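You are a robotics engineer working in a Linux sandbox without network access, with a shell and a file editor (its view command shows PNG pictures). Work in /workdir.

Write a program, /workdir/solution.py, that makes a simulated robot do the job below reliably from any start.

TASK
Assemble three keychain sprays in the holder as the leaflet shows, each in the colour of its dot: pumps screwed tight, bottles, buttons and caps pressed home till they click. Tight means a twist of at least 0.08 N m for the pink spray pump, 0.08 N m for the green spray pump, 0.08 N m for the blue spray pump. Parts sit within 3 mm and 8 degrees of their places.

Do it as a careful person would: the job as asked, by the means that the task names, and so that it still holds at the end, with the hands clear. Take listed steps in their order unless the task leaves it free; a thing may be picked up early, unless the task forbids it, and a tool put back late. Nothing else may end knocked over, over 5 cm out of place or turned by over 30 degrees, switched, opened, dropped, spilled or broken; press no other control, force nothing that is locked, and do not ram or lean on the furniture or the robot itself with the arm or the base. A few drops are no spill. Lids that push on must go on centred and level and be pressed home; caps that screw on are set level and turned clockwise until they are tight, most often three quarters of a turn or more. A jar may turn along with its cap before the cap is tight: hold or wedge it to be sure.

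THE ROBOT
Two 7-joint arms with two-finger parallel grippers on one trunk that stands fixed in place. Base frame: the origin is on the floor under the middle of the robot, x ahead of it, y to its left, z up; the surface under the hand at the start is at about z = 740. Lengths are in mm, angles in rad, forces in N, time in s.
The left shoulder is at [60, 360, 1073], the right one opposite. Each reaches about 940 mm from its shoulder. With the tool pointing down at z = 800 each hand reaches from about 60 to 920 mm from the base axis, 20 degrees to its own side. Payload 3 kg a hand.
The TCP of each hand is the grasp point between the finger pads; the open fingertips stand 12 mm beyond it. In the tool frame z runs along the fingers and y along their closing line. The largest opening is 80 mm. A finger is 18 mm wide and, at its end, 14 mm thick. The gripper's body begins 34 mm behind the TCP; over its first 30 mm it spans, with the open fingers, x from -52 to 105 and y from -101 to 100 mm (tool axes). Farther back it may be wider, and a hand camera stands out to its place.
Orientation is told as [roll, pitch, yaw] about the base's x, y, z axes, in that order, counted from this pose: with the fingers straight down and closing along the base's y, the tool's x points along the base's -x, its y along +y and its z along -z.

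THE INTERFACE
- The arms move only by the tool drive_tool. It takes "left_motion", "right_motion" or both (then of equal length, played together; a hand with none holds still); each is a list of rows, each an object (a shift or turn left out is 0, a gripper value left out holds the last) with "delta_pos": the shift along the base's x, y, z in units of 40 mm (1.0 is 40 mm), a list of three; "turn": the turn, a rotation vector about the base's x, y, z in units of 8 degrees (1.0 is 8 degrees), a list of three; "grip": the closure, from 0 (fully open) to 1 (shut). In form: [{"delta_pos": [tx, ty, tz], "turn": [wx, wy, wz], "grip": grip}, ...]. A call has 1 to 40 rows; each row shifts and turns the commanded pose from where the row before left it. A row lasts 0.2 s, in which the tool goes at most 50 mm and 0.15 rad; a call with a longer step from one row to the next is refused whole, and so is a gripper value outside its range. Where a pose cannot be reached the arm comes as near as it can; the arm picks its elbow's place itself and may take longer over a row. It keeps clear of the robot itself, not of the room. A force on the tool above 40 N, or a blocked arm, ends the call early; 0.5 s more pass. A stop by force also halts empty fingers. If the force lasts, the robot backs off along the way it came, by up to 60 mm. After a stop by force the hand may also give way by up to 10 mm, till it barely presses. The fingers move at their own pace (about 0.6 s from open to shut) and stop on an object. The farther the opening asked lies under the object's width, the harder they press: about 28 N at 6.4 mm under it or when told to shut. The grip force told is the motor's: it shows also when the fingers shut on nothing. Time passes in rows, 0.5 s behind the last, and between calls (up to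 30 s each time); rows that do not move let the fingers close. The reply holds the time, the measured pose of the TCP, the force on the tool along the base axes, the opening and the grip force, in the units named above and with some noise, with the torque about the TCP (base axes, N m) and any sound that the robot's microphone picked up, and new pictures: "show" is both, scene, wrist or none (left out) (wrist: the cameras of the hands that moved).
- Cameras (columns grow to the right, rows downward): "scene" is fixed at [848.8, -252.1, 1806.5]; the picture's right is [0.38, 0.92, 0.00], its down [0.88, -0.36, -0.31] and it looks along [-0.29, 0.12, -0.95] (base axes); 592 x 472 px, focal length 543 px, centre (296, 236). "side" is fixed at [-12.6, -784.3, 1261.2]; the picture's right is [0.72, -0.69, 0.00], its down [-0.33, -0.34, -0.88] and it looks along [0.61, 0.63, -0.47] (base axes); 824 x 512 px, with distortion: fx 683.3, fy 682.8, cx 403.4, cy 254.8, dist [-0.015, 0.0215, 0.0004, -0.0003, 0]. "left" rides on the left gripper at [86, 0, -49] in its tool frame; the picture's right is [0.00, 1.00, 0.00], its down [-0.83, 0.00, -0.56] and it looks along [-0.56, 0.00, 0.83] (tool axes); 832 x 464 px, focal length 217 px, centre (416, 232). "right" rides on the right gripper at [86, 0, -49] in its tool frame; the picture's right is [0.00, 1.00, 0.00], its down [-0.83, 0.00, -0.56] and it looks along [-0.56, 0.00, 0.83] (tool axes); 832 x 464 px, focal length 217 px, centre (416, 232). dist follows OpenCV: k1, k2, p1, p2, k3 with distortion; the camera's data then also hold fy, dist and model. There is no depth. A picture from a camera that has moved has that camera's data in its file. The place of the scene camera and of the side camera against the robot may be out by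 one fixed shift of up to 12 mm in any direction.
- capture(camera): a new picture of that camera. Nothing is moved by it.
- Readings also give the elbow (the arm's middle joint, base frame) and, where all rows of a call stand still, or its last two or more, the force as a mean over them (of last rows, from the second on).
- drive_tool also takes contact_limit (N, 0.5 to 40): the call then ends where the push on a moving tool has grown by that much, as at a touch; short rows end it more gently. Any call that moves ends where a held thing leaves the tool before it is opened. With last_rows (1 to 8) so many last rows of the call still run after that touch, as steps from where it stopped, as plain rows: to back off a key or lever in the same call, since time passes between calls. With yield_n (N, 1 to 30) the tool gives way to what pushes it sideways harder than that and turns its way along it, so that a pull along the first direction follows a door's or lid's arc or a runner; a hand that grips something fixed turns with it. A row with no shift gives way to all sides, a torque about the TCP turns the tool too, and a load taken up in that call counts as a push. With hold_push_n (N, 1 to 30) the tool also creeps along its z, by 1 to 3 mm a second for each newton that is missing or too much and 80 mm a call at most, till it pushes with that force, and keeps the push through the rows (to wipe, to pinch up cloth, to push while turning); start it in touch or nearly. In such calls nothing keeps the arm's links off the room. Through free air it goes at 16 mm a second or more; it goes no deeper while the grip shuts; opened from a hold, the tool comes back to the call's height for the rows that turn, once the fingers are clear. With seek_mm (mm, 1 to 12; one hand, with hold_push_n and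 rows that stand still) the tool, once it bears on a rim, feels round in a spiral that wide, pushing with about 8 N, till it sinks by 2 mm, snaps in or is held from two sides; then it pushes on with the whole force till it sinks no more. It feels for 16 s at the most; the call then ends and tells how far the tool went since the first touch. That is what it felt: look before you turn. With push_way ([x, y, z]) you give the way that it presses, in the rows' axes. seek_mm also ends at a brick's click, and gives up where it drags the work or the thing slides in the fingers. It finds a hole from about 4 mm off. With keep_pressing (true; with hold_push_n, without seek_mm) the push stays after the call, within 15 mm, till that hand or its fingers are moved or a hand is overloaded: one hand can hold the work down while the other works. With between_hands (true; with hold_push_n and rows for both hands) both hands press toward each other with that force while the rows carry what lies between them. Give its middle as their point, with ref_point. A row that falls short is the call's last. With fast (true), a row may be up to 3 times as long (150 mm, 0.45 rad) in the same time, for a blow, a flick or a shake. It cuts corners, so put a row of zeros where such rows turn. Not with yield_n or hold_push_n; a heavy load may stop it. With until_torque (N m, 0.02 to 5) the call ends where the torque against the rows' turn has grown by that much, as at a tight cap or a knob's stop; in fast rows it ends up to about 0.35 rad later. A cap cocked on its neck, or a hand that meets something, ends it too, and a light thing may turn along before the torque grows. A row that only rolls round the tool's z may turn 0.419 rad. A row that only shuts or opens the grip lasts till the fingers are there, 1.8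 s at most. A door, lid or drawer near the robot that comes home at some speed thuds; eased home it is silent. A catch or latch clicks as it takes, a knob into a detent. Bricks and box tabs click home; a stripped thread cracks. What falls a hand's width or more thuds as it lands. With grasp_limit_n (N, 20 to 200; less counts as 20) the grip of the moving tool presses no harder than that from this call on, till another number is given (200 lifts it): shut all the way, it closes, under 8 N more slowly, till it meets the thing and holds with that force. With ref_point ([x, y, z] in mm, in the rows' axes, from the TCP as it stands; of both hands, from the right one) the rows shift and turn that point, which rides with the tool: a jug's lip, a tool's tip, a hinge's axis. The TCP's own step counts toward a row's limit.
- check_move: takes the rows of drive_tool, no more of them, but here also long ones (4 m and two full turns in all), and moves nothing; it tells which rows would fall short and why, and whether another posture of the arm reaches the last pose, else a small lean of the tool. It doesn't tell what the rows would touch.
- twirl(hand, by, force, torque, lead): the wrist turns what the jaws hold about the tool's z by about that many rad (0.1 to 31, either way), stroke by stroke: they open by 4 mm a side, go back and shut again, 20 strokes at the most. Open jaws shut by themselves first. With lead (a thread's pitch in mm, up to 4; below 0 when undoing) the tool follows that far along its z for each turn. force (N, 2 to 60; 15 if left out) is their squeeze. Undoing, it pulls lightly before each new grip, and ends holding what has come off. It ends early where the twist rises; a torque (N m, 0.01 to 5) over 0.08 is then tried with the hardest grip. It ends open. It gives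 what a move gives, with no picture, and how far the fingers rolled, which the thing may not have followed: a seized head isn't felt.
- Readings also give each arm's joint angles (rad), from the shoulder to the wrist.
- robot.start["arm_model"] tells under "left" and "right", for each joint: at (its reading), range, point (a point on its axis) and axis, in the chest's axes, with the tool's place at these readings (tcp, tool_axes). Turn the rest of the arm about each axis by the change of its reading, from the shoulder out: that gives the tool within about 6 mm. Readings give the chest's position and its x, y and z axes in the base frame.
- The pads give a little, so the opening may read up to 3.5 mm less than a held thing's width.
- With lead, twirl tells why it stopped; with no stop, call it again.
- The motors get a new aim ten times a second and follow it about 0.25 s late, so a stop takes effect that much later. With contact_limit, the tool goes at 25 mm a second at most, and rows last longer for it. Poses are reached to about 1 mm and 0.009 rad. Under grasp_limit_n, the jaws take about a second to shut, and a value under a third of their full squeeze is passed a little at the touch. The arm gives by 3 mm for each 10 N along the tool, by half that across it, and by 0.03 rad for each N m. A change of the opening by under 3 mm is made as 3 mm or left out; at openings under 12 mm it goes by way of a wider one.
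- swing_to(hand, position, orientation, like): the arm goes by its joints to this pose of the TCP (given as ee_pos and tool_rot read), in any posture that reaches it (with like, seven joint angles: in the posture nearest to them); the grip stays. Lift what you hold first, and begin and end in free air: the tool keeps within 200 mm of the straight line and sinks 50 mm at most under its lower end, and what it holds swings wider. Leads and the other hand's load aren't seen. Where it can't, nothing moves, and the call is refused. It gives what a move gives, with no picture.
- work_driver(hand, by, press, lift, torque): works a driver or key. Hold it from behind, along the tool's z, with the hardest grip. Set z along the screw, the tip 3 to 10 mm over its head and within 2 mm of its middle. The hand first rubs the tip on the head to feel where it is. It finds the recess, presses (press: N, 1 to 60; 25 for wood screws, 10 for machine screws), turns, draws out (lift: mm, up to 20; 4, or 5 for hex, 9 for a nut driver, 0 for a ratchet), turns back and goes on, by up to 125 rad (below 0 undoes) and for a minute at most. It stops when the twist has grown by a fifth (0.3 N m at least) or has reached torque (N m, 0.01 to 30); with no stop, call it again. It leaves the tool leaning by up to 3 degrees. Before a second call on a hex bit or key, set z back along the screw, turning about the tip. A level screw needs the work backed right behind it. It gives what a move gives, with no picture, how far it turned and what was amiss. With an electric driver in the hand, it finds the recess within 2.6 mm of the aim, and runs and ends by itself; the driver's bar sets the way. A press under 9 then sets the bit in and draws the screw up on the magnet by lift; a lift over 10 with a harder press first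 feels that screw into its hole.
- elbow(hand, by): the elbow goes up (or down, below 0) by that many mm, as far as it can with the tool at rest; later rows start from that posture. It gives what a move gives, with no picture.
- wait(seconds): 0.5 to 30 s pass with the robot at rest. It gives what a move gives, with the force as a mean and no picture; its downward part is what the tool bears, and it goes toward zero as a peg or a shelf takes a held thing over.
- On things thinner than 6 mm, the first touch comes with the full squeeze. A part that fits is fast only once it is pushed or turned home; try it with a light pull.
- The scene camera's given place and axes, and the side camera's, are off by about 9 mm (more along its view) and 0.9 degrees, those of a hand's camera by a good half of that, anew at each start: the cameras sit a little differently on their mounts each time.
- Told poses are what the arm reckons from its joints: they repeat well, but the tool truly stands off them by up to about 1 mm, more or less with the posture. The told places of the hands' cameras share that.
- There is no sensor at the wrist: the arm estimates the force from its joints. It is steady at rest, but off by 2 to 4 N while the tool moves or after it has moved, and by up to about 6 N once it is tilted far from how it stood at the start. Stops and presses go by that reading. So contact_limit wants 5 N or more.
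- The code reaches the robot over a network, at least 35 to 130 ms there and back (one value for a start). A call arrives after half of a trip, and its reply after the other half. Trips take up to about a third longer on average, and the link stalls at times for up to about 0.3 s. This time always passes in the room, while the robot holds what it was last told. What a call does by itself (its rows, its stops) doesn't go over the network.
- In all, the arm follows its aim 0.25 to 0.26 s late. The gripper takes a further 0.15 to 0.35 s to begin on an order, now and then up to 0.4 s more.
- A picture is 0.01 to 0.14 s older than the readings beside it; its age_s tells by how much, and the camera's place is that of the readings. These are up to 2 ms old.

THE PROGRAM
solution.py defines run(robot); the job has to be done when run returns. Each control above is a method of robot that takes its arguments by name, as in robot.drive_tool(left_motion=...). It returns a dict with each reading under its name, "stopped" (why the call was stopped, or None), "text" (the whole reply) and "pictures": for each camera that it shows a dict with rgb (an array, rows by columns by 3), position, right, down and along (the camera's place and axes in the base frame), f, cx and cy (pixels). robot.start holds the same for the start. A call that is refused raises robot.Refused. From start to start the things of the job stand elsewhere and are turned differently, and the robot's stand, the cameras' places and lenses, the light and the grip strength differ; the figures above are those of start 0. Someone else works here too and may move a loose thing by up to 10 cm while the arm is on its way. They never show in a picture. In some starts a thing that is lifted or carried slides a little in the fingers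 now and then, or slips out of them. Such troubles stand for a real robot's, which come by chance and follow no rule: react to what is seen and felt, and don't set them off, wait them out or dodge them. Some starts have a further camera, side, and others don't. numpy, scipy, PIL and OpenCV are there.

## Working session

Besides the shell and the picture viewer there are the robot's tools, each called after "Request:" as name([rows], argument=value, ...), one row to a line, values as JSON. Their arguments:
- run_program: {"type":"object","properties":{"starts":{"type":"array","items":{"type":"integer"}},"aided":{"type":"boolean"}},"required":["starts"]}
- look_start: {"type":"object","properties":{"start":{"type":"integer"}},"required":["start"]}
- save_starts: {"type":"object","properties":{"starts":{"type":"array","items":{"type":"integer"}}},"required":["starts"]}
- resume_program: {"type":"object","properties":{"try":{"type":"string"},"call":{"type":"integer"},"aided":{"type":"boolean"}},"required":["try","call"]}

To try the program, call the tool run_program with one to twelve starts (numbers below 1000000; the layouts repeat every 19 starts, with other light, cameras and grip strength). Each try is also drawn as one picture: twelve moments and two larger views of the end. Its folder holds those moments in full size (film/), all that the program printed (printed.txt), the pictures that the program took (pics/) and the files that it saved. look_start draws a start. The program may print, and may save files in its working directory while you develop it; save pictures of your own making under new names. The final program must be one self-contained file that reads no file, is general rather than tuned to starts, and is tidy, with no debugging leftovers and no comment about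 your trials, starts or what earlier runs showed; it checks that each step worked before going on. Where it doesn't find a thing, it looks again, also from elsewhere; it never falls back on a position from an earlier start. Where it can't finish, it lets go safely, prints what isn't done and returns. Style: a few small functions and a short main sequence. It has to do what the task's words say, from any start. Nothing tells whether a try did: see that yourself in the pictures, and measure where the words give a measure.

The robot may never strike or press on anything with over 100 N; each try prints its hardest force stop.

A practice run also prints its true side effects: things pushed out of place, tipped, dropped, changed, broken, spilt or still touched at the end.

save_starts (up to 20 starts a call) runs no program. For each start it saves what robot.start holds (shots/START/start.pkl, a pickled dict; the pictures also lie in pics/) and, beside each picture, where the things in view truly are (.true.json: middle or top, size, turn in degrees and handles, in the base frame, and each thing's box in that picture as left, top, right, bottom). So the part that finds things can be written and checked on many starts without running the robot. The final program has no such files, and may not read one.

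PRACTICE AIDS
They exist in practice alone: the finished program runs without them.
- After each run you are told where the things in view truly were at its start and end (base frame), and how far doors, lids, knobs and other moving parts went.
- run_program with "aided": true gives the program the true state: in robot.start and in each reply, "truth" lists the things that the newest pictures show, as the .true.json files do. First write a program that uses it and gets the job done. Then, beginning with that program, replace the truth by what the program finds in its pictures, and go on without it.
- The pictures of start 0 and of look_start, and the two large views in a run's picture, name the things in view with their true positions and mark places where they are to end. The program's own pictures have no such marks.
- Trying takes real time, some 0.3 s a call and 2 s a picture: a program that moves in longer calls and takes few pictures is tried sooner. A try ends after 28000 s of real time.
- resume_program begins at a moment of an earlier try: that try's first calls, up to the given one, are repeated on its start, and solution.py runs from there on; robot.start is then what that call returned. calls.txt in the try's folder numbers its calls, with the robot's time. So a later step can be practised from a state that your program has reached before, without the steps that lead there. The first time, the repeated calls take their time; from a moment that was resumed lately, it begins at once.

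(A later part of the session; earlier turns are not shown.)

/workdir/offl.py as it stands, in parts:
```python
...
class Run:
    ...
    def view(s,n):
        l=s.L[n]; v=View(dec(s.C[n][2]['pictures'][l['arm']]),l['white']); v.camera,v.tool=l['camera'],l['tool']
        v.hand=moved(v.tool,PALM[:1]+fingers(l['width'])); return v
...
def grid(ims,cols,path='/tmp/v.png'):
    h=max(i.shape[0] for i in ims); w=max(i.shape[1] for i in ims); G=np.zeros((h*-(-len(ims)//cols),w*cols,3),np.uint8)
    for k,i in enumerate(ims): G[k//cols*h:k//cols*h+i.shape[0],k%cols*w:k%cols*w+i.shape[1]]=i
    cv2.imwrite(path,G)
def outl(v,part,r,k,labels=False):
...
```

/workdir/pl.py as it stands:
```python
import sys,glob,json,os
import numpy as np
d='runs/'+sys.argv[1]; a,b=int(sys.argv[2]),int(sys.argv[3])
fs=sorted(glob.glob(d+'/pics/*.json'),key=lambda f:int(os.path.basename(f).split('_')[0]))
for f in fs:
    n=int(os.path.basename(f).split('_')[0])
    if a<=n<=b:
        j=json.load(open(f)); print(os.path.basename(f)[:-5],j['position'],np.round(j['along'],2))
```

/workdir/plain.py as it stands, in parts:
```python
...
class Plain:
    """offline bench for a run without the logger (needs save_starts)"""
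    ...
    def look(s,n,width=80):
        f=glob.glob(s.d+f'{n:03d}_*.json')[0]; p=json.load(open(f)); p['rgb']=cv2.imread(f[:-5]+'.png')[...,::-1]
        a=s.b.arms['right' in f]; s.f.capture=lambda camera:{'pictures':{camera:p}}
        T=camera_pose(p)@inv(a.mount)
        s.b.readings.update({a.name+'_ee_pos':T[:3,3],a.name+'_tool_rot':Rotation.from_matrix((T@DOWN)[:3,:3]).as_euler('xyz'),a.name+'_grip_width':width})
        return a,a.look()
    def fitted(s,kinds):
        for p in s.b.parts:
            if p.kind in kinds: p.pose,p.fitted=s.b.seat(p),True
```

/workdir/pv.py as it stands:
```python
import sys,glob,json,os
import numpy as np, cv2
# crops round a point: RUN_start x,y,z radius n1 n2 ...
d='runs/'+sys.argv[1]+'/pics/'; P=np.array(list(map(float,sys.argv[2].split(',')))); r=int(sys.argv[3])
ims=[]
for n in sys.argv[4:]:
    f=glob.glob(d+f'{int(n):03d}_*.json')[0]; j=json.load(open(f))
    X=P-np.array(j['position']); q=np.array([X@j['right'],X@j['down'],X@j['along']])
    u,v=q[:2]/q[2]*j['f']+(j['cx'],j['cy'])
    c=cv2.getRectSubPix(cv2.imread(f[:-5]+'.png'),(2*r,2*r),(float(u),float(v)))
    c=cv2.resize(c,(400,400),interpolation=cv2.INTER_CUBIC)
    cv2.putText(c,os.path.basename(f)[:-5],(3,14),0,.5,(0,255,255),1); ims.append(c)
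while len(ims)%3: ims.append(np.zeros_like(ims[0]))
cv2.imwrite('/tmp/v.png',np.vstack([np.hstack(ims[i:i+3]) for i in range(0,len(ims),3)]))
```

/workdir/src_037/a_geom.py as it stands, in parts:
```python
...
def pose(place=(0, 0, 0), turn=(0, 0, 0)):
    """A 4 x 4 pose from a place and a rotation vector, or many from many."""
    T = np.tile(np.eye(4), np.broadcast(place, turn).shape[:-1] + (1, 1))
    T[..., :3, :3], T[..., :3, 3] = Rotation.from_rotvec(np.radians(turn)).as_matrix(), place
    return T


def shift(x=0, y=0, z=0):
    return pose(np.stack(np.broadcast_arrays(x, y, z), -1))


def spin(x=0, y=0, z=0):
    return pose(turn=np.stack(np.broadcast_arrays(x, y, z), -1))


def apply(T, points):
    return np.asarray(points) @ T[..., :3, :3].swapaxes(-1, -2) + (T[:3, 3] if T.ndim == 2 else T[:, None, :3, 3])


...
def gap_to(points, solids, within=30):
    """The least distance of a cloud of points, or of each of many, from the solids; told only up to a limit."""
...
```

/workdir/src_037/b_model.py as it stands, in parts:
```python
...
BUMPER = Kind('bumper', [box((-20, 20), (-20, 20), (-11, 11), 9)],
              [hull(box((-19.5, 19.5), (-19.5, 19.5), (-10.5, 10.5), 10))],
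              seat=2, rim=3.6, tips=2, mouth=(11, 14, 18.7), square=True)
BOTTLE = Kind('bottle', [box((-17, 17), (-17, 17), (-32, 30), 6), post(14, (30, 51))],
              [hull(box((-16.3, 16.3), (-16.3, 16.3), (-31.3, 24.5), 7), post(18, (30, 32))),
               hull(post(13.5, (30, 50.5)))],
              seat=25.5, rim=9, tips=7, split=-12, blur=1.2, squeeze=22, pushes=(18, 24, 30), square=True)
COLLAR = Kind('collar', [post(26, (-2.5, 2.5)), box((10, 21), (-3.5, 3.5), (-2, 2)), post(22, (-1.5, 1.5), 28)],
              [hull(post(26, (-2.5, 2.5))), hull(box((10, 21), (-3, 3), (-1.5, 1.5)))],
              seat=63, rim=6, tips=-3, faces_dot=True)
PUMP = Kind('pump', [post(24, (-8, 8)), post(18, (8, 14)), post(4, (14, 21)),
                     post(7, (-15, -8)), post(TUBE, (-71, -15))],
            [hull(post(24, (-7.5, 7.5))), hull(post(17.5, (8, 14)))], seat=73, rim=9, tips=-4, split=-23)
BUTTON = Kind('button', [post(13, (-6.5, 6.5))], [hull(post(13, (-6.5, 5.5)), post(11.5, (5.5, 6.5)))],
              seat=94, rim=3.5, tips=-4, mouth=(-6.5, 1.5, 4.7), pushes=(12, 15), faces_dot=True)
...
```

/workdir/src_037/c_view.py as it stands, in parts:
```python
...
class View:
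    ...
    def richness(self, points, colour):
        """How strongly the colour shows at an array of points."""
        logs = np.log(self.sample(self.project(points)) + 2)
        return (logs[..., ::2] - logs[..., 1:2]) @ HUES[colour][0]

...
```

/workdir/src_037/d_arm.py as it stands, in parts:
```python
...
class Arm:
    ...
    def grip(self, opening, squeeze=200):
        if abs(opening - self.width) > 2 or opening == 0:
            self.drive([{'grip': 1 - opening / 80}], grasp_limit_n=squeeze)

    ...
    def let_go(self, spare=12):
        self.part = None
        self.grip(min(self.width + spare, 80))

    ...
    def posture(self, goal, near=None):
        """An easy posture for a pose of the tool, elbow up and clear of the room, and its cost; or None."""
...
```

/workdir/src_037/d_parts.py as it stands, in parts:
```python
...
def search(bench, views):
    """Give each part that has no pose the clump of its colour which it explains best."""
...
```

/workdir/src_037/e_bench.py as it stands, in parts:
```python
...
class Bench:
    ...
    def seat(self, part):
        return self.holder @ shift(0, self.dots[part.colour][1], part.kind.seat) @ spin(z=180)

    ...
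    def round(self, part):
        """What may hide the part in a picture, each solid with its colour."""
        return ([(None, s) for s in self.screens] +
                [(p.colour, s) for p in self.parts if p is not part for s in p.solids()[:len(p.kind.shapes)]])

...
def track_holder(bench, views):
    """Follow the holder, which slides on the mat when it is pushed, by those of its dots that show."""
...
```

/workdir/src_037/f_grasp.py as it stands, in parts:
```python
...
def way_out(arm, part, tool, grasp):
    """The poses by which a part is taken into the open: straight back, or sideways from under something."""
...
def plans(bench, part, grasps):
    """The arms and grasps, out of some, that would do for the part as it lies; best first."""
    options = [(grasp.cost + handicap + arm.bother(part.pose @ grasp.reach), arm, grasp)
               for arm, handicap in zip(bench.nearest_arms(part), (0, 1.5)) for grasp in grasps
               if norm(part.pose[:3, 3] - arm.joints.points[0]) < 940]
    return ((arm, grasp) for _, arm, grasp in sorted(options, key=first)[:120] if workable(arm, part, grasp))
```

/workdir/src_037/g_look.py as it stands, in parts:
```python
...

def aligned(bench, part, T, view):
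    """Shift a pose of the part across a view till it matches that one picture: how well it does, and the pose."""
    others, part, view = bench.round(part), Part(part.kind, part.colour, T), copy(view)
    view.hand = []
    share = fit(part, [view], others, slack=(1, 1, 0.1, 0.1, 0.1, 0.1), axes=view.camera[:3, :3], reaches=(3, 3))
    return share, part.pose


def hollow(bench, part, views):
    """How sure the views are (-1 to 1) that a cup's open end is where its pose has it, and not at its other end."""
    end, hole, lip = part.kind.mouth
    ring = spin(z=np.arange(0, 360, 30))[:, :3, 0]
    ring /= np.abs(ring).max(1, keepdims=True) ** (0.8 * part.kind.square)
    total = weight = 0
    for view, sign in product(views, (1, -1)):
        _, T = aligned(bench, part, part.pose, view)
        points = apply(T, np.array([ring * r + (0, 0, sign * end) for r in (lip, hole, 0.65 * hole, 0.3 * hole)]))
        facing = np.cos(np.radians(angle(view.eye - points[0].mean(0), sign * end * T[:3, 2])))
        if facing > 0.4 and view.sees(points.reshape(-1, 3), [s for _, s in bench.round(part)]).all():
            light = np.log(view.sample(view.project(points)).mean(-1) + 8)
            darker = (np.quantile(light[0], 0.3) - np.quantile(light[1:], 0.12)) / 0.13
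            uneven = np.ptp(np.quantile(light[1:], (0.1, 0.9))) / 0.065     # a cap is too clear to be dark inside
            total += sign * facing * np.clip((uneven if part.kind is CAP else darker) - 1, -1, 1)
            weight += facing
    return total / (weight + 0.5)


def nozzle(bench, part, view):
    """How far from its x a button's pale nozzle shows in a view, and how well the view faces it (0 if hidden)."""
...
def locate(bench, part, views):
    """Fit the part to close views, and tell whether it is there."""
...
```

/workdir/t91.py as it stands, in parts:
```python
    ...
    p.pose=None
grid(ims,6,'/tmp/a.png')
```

```bash
cd /workdir; python pl.py 038_start245 701 860 | awk '{printf "%s | ", $0} NR%2==0{print ""}' | cut -c1-130; python - <<'E'
L=open('runs/038_start245/calls.txt').read().splitlines(); t0=0
for i,l in enumerate(L):
    t=float(l.split()[1])
    if 1150<=t<=1400: print(l.split()[0],l.split()[3][:2],round(t-t0,1),end=' | ')
    t0=t
E
python pv.py 038_start244 591,106,861 40 977 983 986 1036 1102 1109; cp /tmp/v.png /tmp/b.png
```

```text
701_right [524.2, -107.7, 964.7] [ 0.56  0.59 -0.59] | 713_right [609.1, -9.3, 1004.9] [ 0.55  0.1  -0.83] | 
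716_left [539.9, 224.5, 981.9] [ 0.5  -0.7  -0.51] | 726_right [641.5, -61.8, 947.3] [ 0.34  0.45 -0.83] | 
729_right [608.1, 5.6, 907.8] [ 0.56  0.01 -0.83] | 736_right [895.3, -283.6, 860.0] [-0.56 -0.   -0.83] | 
739_right [793.5, -368.0, 918.9] [ 0.1   0.56 -0.82] | 742_right [742.0, -274.9, 867.1] [ 0.46 -0.05 -0.89] | 
754_left [522.1, 275.7, 995.3] [ 0.56 -0.   -0.83] | 756_left [542.9, 5.8, 995.2] [ 0.56 -0.   -0.83] | 
758_left [650.9, -114.4, 995.5] [ 0.24  0.51 -0.83] | 763_left [852.1, 254.7, 994.9] [-0.57 -0.   -0.82] | 
765_left [792.1, 435.2, 994.9] [ 0.05 -0.56 -0.82] | 767_left [621.4, 194.5, 995.9] [ 0.24 -0.51 -0.83] | 
772_right [519.4, -264.0, 995.4] [ 0.56 -0.   -0.83] | 774_right [539.4, 6.7, 995.4] [ 0.56 -0.   -0.83] | 
776_right [649.9, 126.1, 995.6] [ 0.23 -0.51 -0.83] | 780_right [849.3, -244.6, 995.4] [-0.56 -0.   -0.83] | 
782_right [788.8, -423.6, 995.6] [ 0.05  0.56 -0.83] | 784_right [619.6, -183.4, 995.7] [ 0.24  0.51 -0.83] | 
788_left [546.2, 315.1, 1015.1] [ 0.56  0.   -0.83] | 790_left [567.0, 45.8, 1015.5] [ 0.56  0.   -0.83] | 
792_left [676.7, -75.2, 1015.8] [ 0.23  0.51 -0.83] | 796_left [877.6, 294.9, 1014.9] [-0.56  0.   -0.83] | 
798_left [816.5, 474.7, 1015.1] [ 0.05 -0.56 -0.83] | 800_left [647.0, 234.6, 1016.1] [ 0.23 -0.51 -0.83] | 
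805_right [544.8, -303.7, 1015.7] [ 0.56  0.   -0.83] | 807_right [564.7, -34.9, 1015.4] [ 0.56  0.   -0.83] | 
809_right [675.3, 84.7, 1015.6] [ 0.24 -0.51 -0.83] | 813_right [875.1, -283.6, 1015.4] [-0.56 -0.   -0.83] | 
815_right [814.9, -464.0, 1014.9] [ 0.05  0.56 -0.83] | 817_right [644.4, -224.0, 1015.8] [ 0.24  0.51 -0.83] | 
821_left [501.7, 244.7, 1010.5] [ 0.56  0.   -0.83] | 823_left [521.4, -24.5, 1010.2] [ 0.56  0.   -0.83] | 
825_left [631.7, -144.3, 1010.9] [ 0.24  0.51 -0.83] | 829_left [831.7, 224.8, 1010.6] [-0.56 -0.   -0.83] | 
831_left [771.7, 404.4, 1010.4] [ 0.05 -0.56 -0.83] | 833_left [601.3, 164.5, 1011.2] [ 0.24 -0.51 -0.83] | 
837_right [499.5, -234.6, 1010.6] [ 0.56  0.   -0.83] | 839_right [519.2, 35.9, 1010.7] [ 0.56 -0.   -0.83] | 
842_right [630.9, 155.2, 1010.8] [ 0.23 -0.51 -0.83] | 846_right [829.9, -213.9, 1010.1] [-0.56  0.   -0.83] | 
848_right [769.9, -393.9, 1009.9] [ 0.04  0.56 -0.82] | 850_right [599.6, -153.4, 1010.2] [ 0.23  0.51 -0.83] | 
854_left [522.4, 274.6, 995.9] [ 0.56 -0.   -0.83] | 856_left [541.4, 5.8, 995.2] [ 0.56 -0.   -0.83] | 
858_left [651.2, -114.4, 995.9] [ 0.24  0.51 -0.83] | 
665 tw 59.3 | 666 dr 1.3 | 667 ca 0.1 | 668 sw 2.0 | 669 dr 1.1 | 670 ca 0.1 | 671 dr 1.1 | 672 sw 2.8 | 673 sw 2.4 | 674 sw 2.6 | 675 sw 0.9 | 676 dr 2.0 | 677 ca 0.1 | 678 sw 2.0 | 679 sw 3.1 | 680 ca 0.1 | 681 dr 4.0 | 682 sw 2.9 | 683 ca 0.1 | 684 dr 1.0 | 685 dr 2.8 | 686 dr 1.3 | 687 dr 2.0 | 688 dr 3.8 | 689 sw 2.9 | 690 sw 1.9 | 691 dr 1.2 | 692 sw 1.7 | 693 sw 1.8 | 694 sw 2.2 | 695 ca 0.1 | 696 sw 2.5 | 697 ca 0.1 | 698 sw 3.0 | 699 ca 0.1 | 700 sw 3.1 | 701 sw 2.9 | 702 sw 2.9 | 703 ca 0.1 | 704 sw 2.9 | 705 ca 0.1 | 706 sw 1.9 | 707 ca 0.2 | 708 sw 1.7 | 709 sw 2.4 | 710 sw 2.8 | 711 dr 2.4 | 712 ca 0.3 | 713 sw 1.7 | 714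 ca 0.1 | 715 sw 2.4 | 716 ca 0.1 | 717 sw 3.1 | 718 sw 2.9 | 719 sw 2.8 | 720 ca 0.1 | 721 sw 2.9 | 722 ca 0.2 | 723 sw 1.8 | 724 ca 0.3 | 725 sw 4.7 | 726 sw 1.8 | 727 sw 2.9 | 728 ca 0.1 | 729 sw 2.4 | 730 ca 0.1 | 731 sw 3.2 | 732 ca 0.1 | 733 sw 3.1 | 734 sw 2.9 | 735 sw 2.9 | 736 ca 0.1 | 737 sw 2.9 | 738 ca 0.2 | 739 sw 2.0 | 740 ca 0.1 | 741 sw 1.9 | 742 sw 2.5 | 743 sw 2.1 | 744 ca 0.4 | 745 sw 2.3 | 746 ca 0.2 | 747 sw 2.3 | 748 ca 0.2 | 749 sw 3.8 | 750 sw 2.9 | 751 sw 2.9 | 752 ca 0.1 | 753 sw 3.0 | 754 ca 0.2 | 755 sw 2.1 | 756 ca 0.1 | 757 sw 9.9 | 758 sw 1.7 | 759 sw 2.8 | 760 ca 0.1 | 761 sw 2.5 | 762 ca 0.2 | 763 sw 2.3 | 764 ca 0.1 | 765 sw 3.8 | 766 sw 2.9 | 767 sw 2.9 | 768 ca 0.1 | 769 sw 2.9 | 770 ca 0.2 | 771 sw 1.9 | 772 ca 0.1 | 773 sw 1.9 | 774 sw 1.8 | 775 sw 2.6 | 776 ca 0.2 | 777 sw 1.8 | 778 ca 0.1 | 779 sw 2.3 | 780 ca 0.2 | 781 sw 3.7 | 782 sw 2.9 | 
```

View /tmp/b.png

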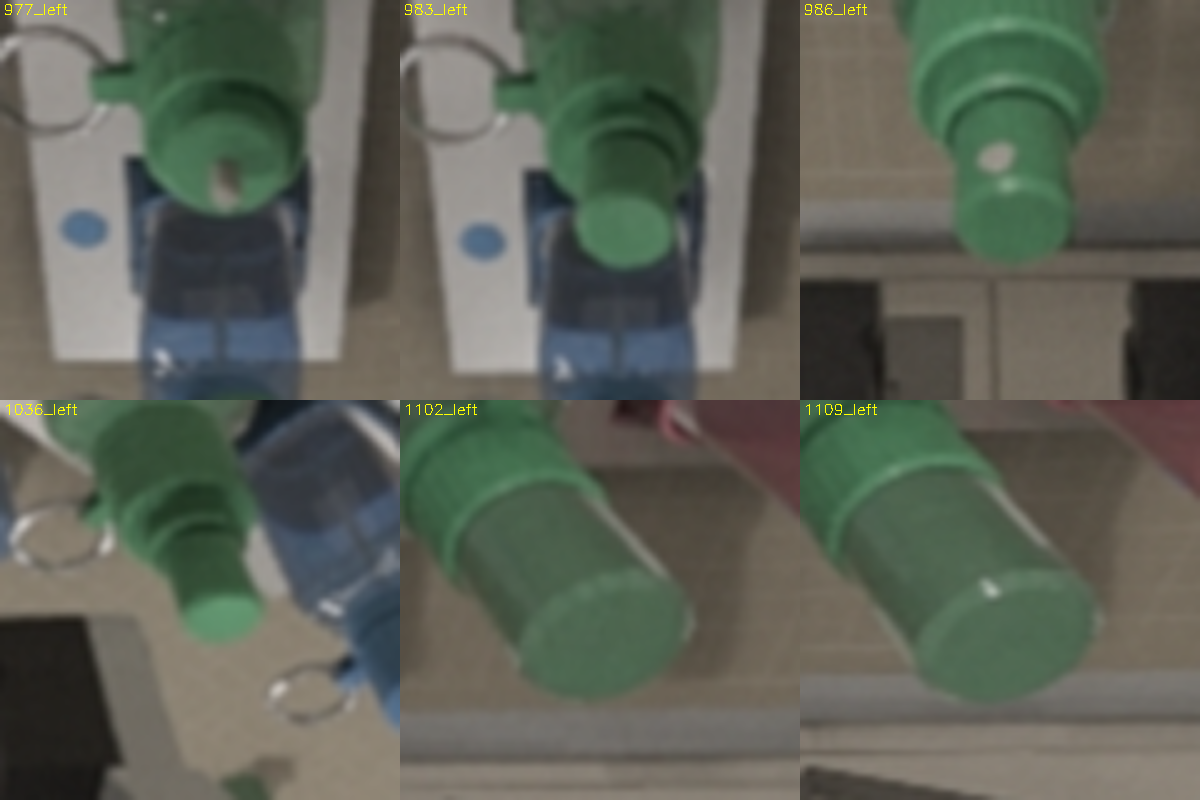

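```bash
cd /workdir; export OMP_NUM_THREADS=1 OPENBLAS_NUM_THREADS=1; cat > t95.py <<'E'
from plain import *
P=Plain('038_start244'); b=P.b; P.fitted((BUMPER,BOTTLE,COLLAR,PUMP,BUTTON)); p=b.P['green button']
a,v=P.look(986,24); print(p.pose[:3,3])
for d in ((0,0,0),(0,1,0),(0,-1,0),(0,2,0),(0,-2,0),(0,3,0),(1,0,0),(-1,0,0),(0,0,1),(0,0,-1)):
    p.pose=shift(*d)@b.seat(p); s,T=aligned(b,p,p.pose,v); print(d,round(s,2),(T-b.seat(p))[:3,3],np.round(nozzle(b,p,v),2))
p.pose=b.seat(p); p.pose=aligned(b,p,p.pose,v)[1]
ims=[outl(v,p,30,8,True)]
turns=np.arange(-70,71,2); rich=v.richness(apply(p.pose@spin(z=turns),[(6.7,0,z) for z in np.arange(-5,3.5,.75)]),'green')
ims.append(cv2.resize(np.uint8(np.clip(rich/np.quantile(rich,.7),0,1).T*255)[...,None].repeat(3,2),(480,200),interpolation=0))
grid(ims,2,'/tmp/b.png')
g=lambda n:cv2.imread(glob.glob(f'runs/038_start245/pics/{n:03d}_*.png')[0])
grid([g(n) for n in (736,739,742,772)],2,'/tmp/a.png')
E
python t95.py; grep -n "def way_out" -A22 src/f_grasp.py; grep -n "def room" -A14 src/f_grasp.py;  grep -n "def crowding" -A16 src/f_grasp.py
```

```text
[590.78 104.   861.36]
(0, 0, 0) 0.31 [-1.33  0.74 -0.91] [9.27 0.99]
(0, 1, 0) 0.42 [-1.45  1.35 -0.99] [15.31  0.97]
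(0, -1, 0) 0.1 [-0.65 -0.98 -0.44] [-5.83  0.99]
(0, 2, 0) 0.44 [-1.46  1.61 -0.99] [17.74  0.96]
(0, -2, 0) 0.06 [-0.49 -2.13 -0.33] [-17.19   0.96]
(0, 3, 0) 0.44 [-1.44  1.97 -0.96] [20.99  0.95]
(1, 0, 0) 0.09 [ 0.25 -0.09 -0.51] [2.14 1.  ]
(-1, 0, 0) 0.41 [-2.06  1.16 -0.74] [13.33  0.98]
(0, 0, 1) 0.06 [-0.58 -0.3   0.61] [-0.64  1.  ]
(0, 0, -1) 0.39 [-0.97  1.23 -1.68] [13.78  0.98]
122:def way_out(arm, part, tool, grasp):
123-    """The poses by which a part is taken into the open: straight back, or sideways from under something."""
124-    solids, load = arm.bench.things(part), skin(moved(inv(grasp.hold), part.kind.solids), 4)
125-    width = min(grasp.opening, part.kind.width)
126-    for back, far, turn in product((14, 35, 85), (0, 35, 70), range(0, 360, 45)):
127-        start = tool @ shift(z=-back)
128-        aside = shift(*spin(z=turn)[:3, 0] * far) @ start
129-        way = np.array([start + (aside - start) * share for share in (0.25, 0.5, 0.75)] +
130-                       list(shift(z=np.arange(0, 76, 15)) @ aside))
131-        if (far or not turn) and gap_to(apply(way, load), solids, 2).min() > 1.5 and room(way, width, solids, 2) > 1.5:
132-            if arm.reaches(aside) and arm.reaches(shift(z=50) @ aside):
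133-                return [start] + [aside] * (far > 0) + [shift(z=50) @ aside]
134-
135-
136-def best_seat(arm, part, hold):
137-    """The part's pose on its seat, turned as suits the hand best; or None."""
138-    seats = arm.bench.seat(part) @ spin(z=np.arange(0, 1 if part.kind.faces_dot else 360, 90))
139-    opening = part.kind.width + 12
140-    costs = crowding(arm.bench, part, seats @ hold, opening) + [arm.bother(seat @ hold) for seat in seats]
141-    return next((seat for seat in seats[np.argsort(costs)] if can_reach(arm, part, seat @ hold, opening, 70)), None)
142-
143-
144-def meeting(giver, part, hold):
110:def room(tools, opening, solids, within=15):
111-    """The least gap between the solids and the hand in these poses."""
112-    return gap_to(apply(np.array(tools), hand_skin(round(opening))), solids, within).min()
113-
114-
115-def can_reach(arm, part, tool, opening, back=APPROACH):
116-    """Whether the hand can come along its fingers to a pose by the part."""
117-    way, solids = tool @ shift(z=-np.linspace(0, back, 6)), arm.bench.things(part)
118-    return (room(way[:1], opening, arm.bench.floor, 1) > 0.7 and room(way, opening, solids, 2) > 1.4 and
119-            room(way[-1:], opening, solids, 7) > 6.5 and arm.reaches(way[0]) and arm.reaches(way[-1]))
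120-
121-
122-def way_out(arm, part, tool, grasp):
123-    """The poses by which a part is taken into the open: straight back, or sideways from under something."""
124-    solids, load = arm.bench.things(part), skin(moved(inv(grasp.hold), part.kind.solids), 4)
50:def crowding(bench, part, tools, openings):
51-    """A cost, for many poses of the hand, of leaning and of coming near things; high if it touches or is too far."""
52-    tips = ROUGH_FINGERS + np.sign(ROUGH_FINGERS) * (0, 0.5, 0) * np.reshape(openings, (-1, 1, 1))
53-    hand = np.concatenate([apply(tools, ROUGH_PALM), apply(tools, tips)], 1)
54-    gap, over = gap_to(hand, bench.things(part), 12), gap_to(hand, bench.floor, 2)
55-    stretch = norm(apply(tools, [WRIST]) - [arm.joints.points[0] for arm in bench.arms], axis=2).min(1) - ARM_LENGTH
56-    faults = np.clip([3 - gap, 2 - 2 * gap, 1.3 - over, 40 * (tools[:, 2, 2] + 0.6), stretch / 8], 0, None).sum(0)
57-    return 5 * (1 + tools[:, 2, 2]) + 5 * np.exp(-np.maximum(gap, 0) / 4) + 3 * faults
58-
59-
60-def square_options(bench, part):
61-    grasps = [grasp for grasp in square_grasps(part.kind) if part.pose[2, :3] @ grasp.reach[:3, 2] < -0.6]
62-    if not grasps:
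63-        return []
64-    costs, _, reaches, _, openings = map(np.array, zip(*grasps))
65-    costs += crowding(bench, part, part.pose @ reaches, openings)
66-    return [grasp._replace(cost=cost) for cost, grasp in zip(costs, grasps) if cost < 7]
```

View /tmp/a.png

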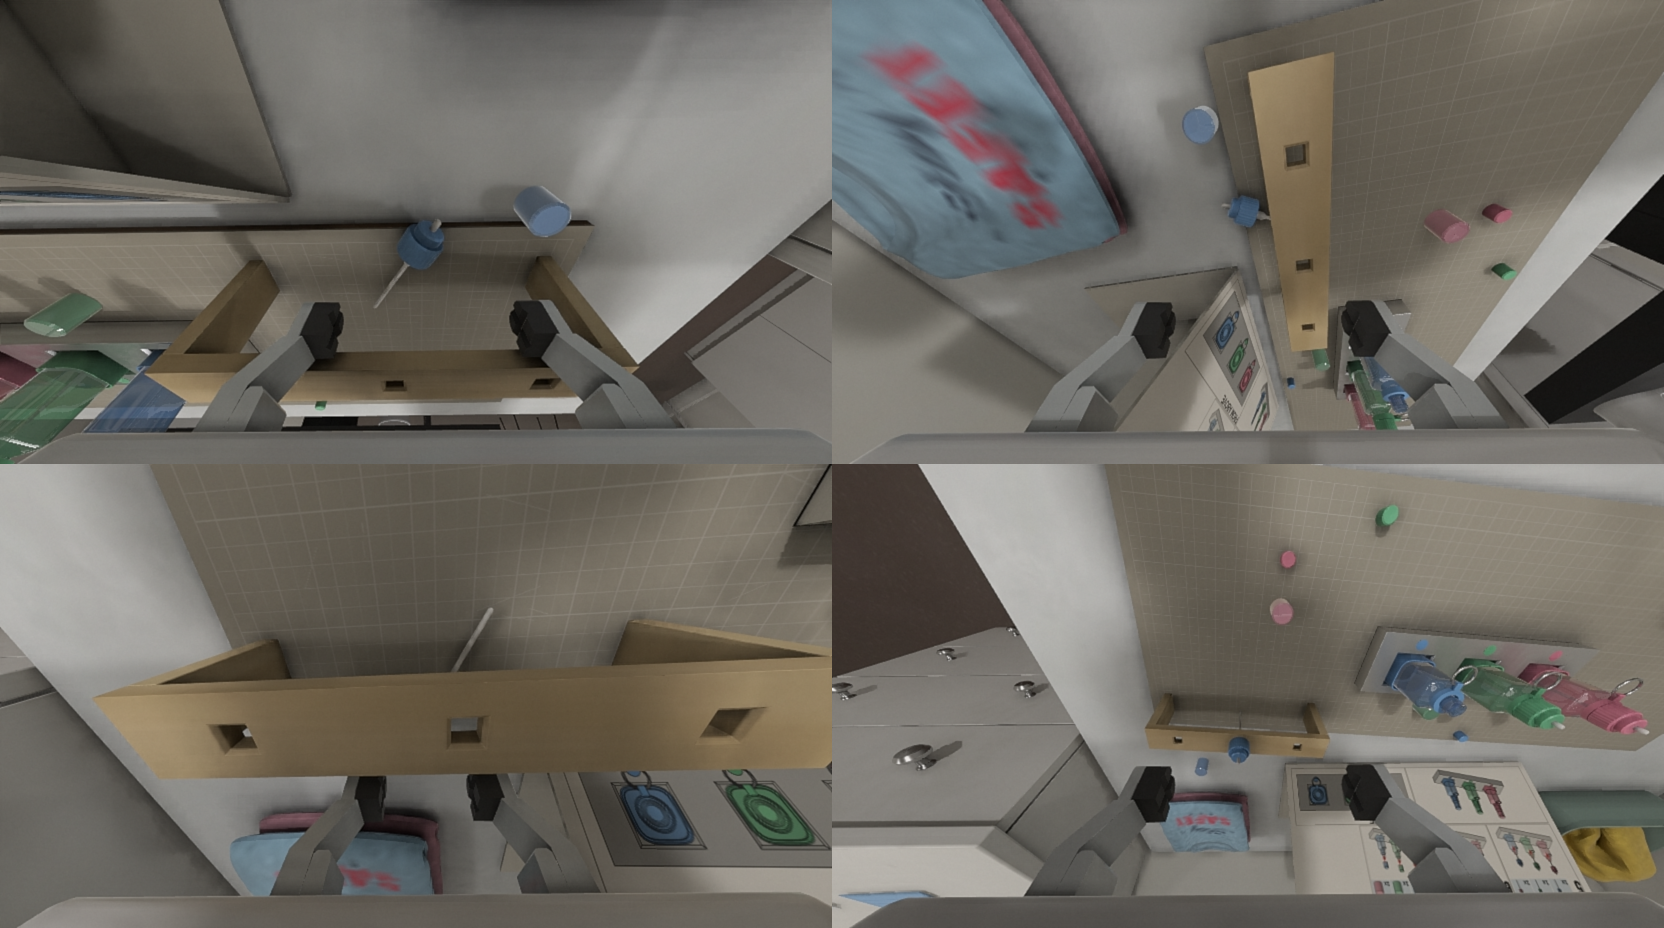

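View /tmp/b.png

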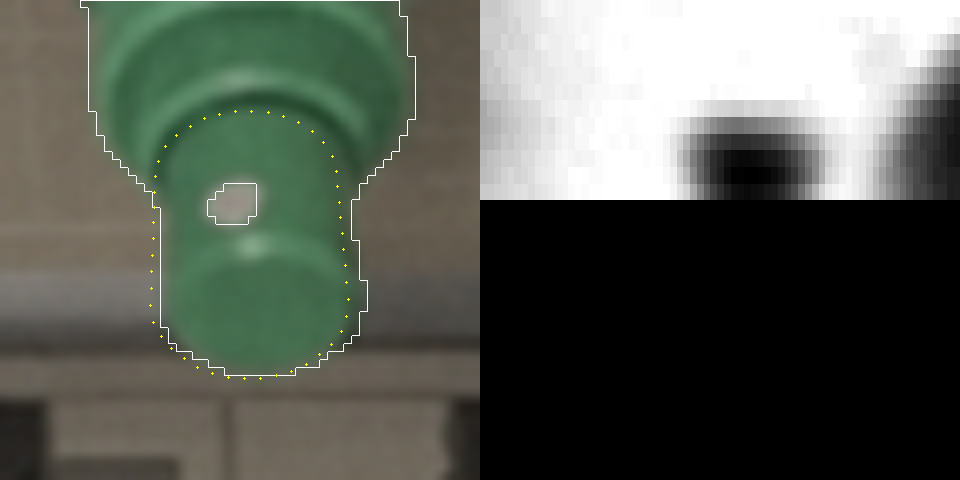

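```bash
cd /workdir; export OMP_NUM_THREADS=1 OPENBLAS_NUM_THREADS=1; grep -n "def plans" -B1 -A26 src/f_grasp.py; grep -n "def gap_to" -A12 src/a_geom.py; python - <<'E'
def rep(p,old,new):
    s=open(p).read(); assert s.count(old)==1,old; open(p,'w').write(s.replace(old,new))
rep('src/d_arm.py',"{'grip': 1 - opening / 80}","{'grip': 1 - min(opening, 80) / 80}")
rep('src/d_arm.py',"self.grip(min(self.width + spare, 80))","self.grip(self.width + spare)")
rep('src/g_look.py','''def aligned(bench, part, T, view):
''','''def aligned(bench, part, T, view, far=1, reaches=(3, 3)):
''')
rep('src/g_look.py',"slack=(1, 1, 0.1, 0.1, 0.1, 0.1), axes=view.camera[:3, :3], reaches=(3, 3))","slack=(far, far, 0.1, 0.1, 0.1, 0.1), axes=view.camera[:3, :3], reaches=reaches)")
rep('src/g_look.py','''    _, T = aligned(bench, part, part.pose, view)
    turns''','''    _, T = aligned(bench, part, part.pose, view, 4, (9, 7, 5, 3, 3, 3))
    turns''')
rep('src/f_grasp.py','''    for back, far, turn in product((14, 35, 85), (0, 35, 70), range(0, 360, 45)):
''','''    backs = [back for back in (14, 35, 85)
             if back == 14 or gap_to(apply(tool @ shift(z=-np.arange(14, back, 3)), load), solids, 2).min() > -1.5]
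    for back, far, turn in product(backs, (0, 35, 70), range(0, 360, 45)):
''')
E
cat > t96.py <<'E'
from plain import *
P=Plain('038_start244'); b=P.b; P.fitted((BUMPER,BOTTLE,COLLAR,PUMP,BUTTON))
for name,n in (('green button',986),('pink button',936),('blue button',1016)):
    p=b.P[name]; a,v=P.look(n,24); out=[]
    for d in ((0,0,0),(0,1,0),(0,-1,0),(0,2,0),(0,-1.5,0),(0,4,0),(2,0,0),(-2,0,0),(0,0,1),(0,0,-1)):
        p.pose=shift(*d)@b.seat(p); out.append(nozzle(b,p,v)[0])
    p.pose=b.seat(p); print(name,np.round(out))
P=Plain('038_start245'); b=P.b; P.fitted((BUMPER,BOTTLE,COLLAR))
V=[P.look(n)[1] for n in (713,716,726,729)]; track_holder(b,V)
for c in ('pink','green'): p=b.P[c+' pump']; p.pose,p.fitted=b.seat(p),True
V=[P.look(n)[1] for n in (736,739)]; p=b.P['blue pump']
search(b,V+[P.look(742)[1]]+[]); 
for k,xyz in {'blue cap':None}.items(): print(k,b.P[k].pose if b.P[k].pose is None else b.P[k].pose[:3,3])
if p.pose is None: p.pose=pose((812,-305,760),(0,0,-20))@spin(y=90)
print(locate(b,p,V),p.pose[:3,3],p.pose[:3,2],b.origin[:3,3])
for a in b.arms:
    q=a.posture(a.rest)[0]; b.readings.update({a.name+'_ee_pos':a.rest[:3,3],a.name+'_tool_rot':[0,0,0],a.name+'_joint angles':q})
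for opt in (square_options,loose_options):
    t=time.time(); G=opt(b,p); pl=list(islice(plans(b,p,G),4)); print(opt.__name__,len(G),len(pl),round(time.time()-t,1))
    for a,g in pl:
        T=p.pose@g.reach; w=way_out(a,p,T,g); print('  ',a.name,g.use,round(g.cost,1),T[:3,2],[(x-T)[:3,3].round() for x in w] if w else None)
E
python t96.py
```

```text
175-
176:def plans(bench, part, grasps):
177-    """The arms and grasps, out of some, that would do for the part as it lies; best first."""
178-    options = [(grasp.cost + handicap + arm.bother(part.pose @ grasp.reach), arm, grasp)
179-               for arm, handicap in zip(bench.nearest_arms(part), (0, 1.5)) for grasp in grasps
180-               if norm(part.pose[:3, 3] - arm.joints.points[0]) < 940]
181-    return ((arm, grasp) for _, arm, grasp in sorted(options, key=first)[:120] if workable(arm, part, grasp))
84:def gap_to(points, solids, within=30):
85-    """The least distance of a cloud of points, or of each of many, from the solids; told only up to a limit."""
86-    gaps = np.full(points.shape[:-1], float(within))
87-    flat, nearest = np.ascontiguousarray(points.reshape(-1, 3).T), gaps.reshape(-1)
88-    low, high = flat.min(1), flat.max(1)
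89-    for solid in solids:
90-        middle, reach = solid.pose[:3, 3], np.abs(solid.pose[:3, :3]) @ solid.half + within
91-        if (middle - reach < high).all() and (middle + reach > low).all():
92-            near = np.flatnonzero((np.abs(flat - middle[:, None]) < reach[:, None]).all(0))
93-            nearest[near] = np.minimum(nearest[near], distance(flat.T[near], [solid]))
94-    return gaps.min(-1)
95-
96-
green button [17. 17. 16. 17. 16. 17. 16. 16. 16. 16.]
pink button [-1. -1. -1. -1. -1. -1. -1. -1. -1. -1.]
blue button [-3. -3. -3. -3. -3. -3. -3. -3. -3. -3.]
blue cap None
False [ 817.44 -286.58  759.71] [-0.07  1.    0.  ] [690.77   5.79 766.71]
square_options 0 0 0.2
loose_options 21 4 1.9
   right move 3.1 [-0.04 -0.   -1.  ] [array([ 0.,  0., 14.]), array([ 0.,  0., 64.])]
   right move 3.2 [-0.08 -0.01 -1.  ] [array([ 1.,  0., 14.]), array([ 1.,  0., 64.])]
   right move 3.7 [-0.06 -0.   -1.  ] [array([ 1.,  0., 14.]), array([ 1.,  0., 64.])]
   right move 3.7 [-0.07 -0.   -1.  ] [array([ 1.,  0., 14.]), array([ 1.,  0., 64.])]
```

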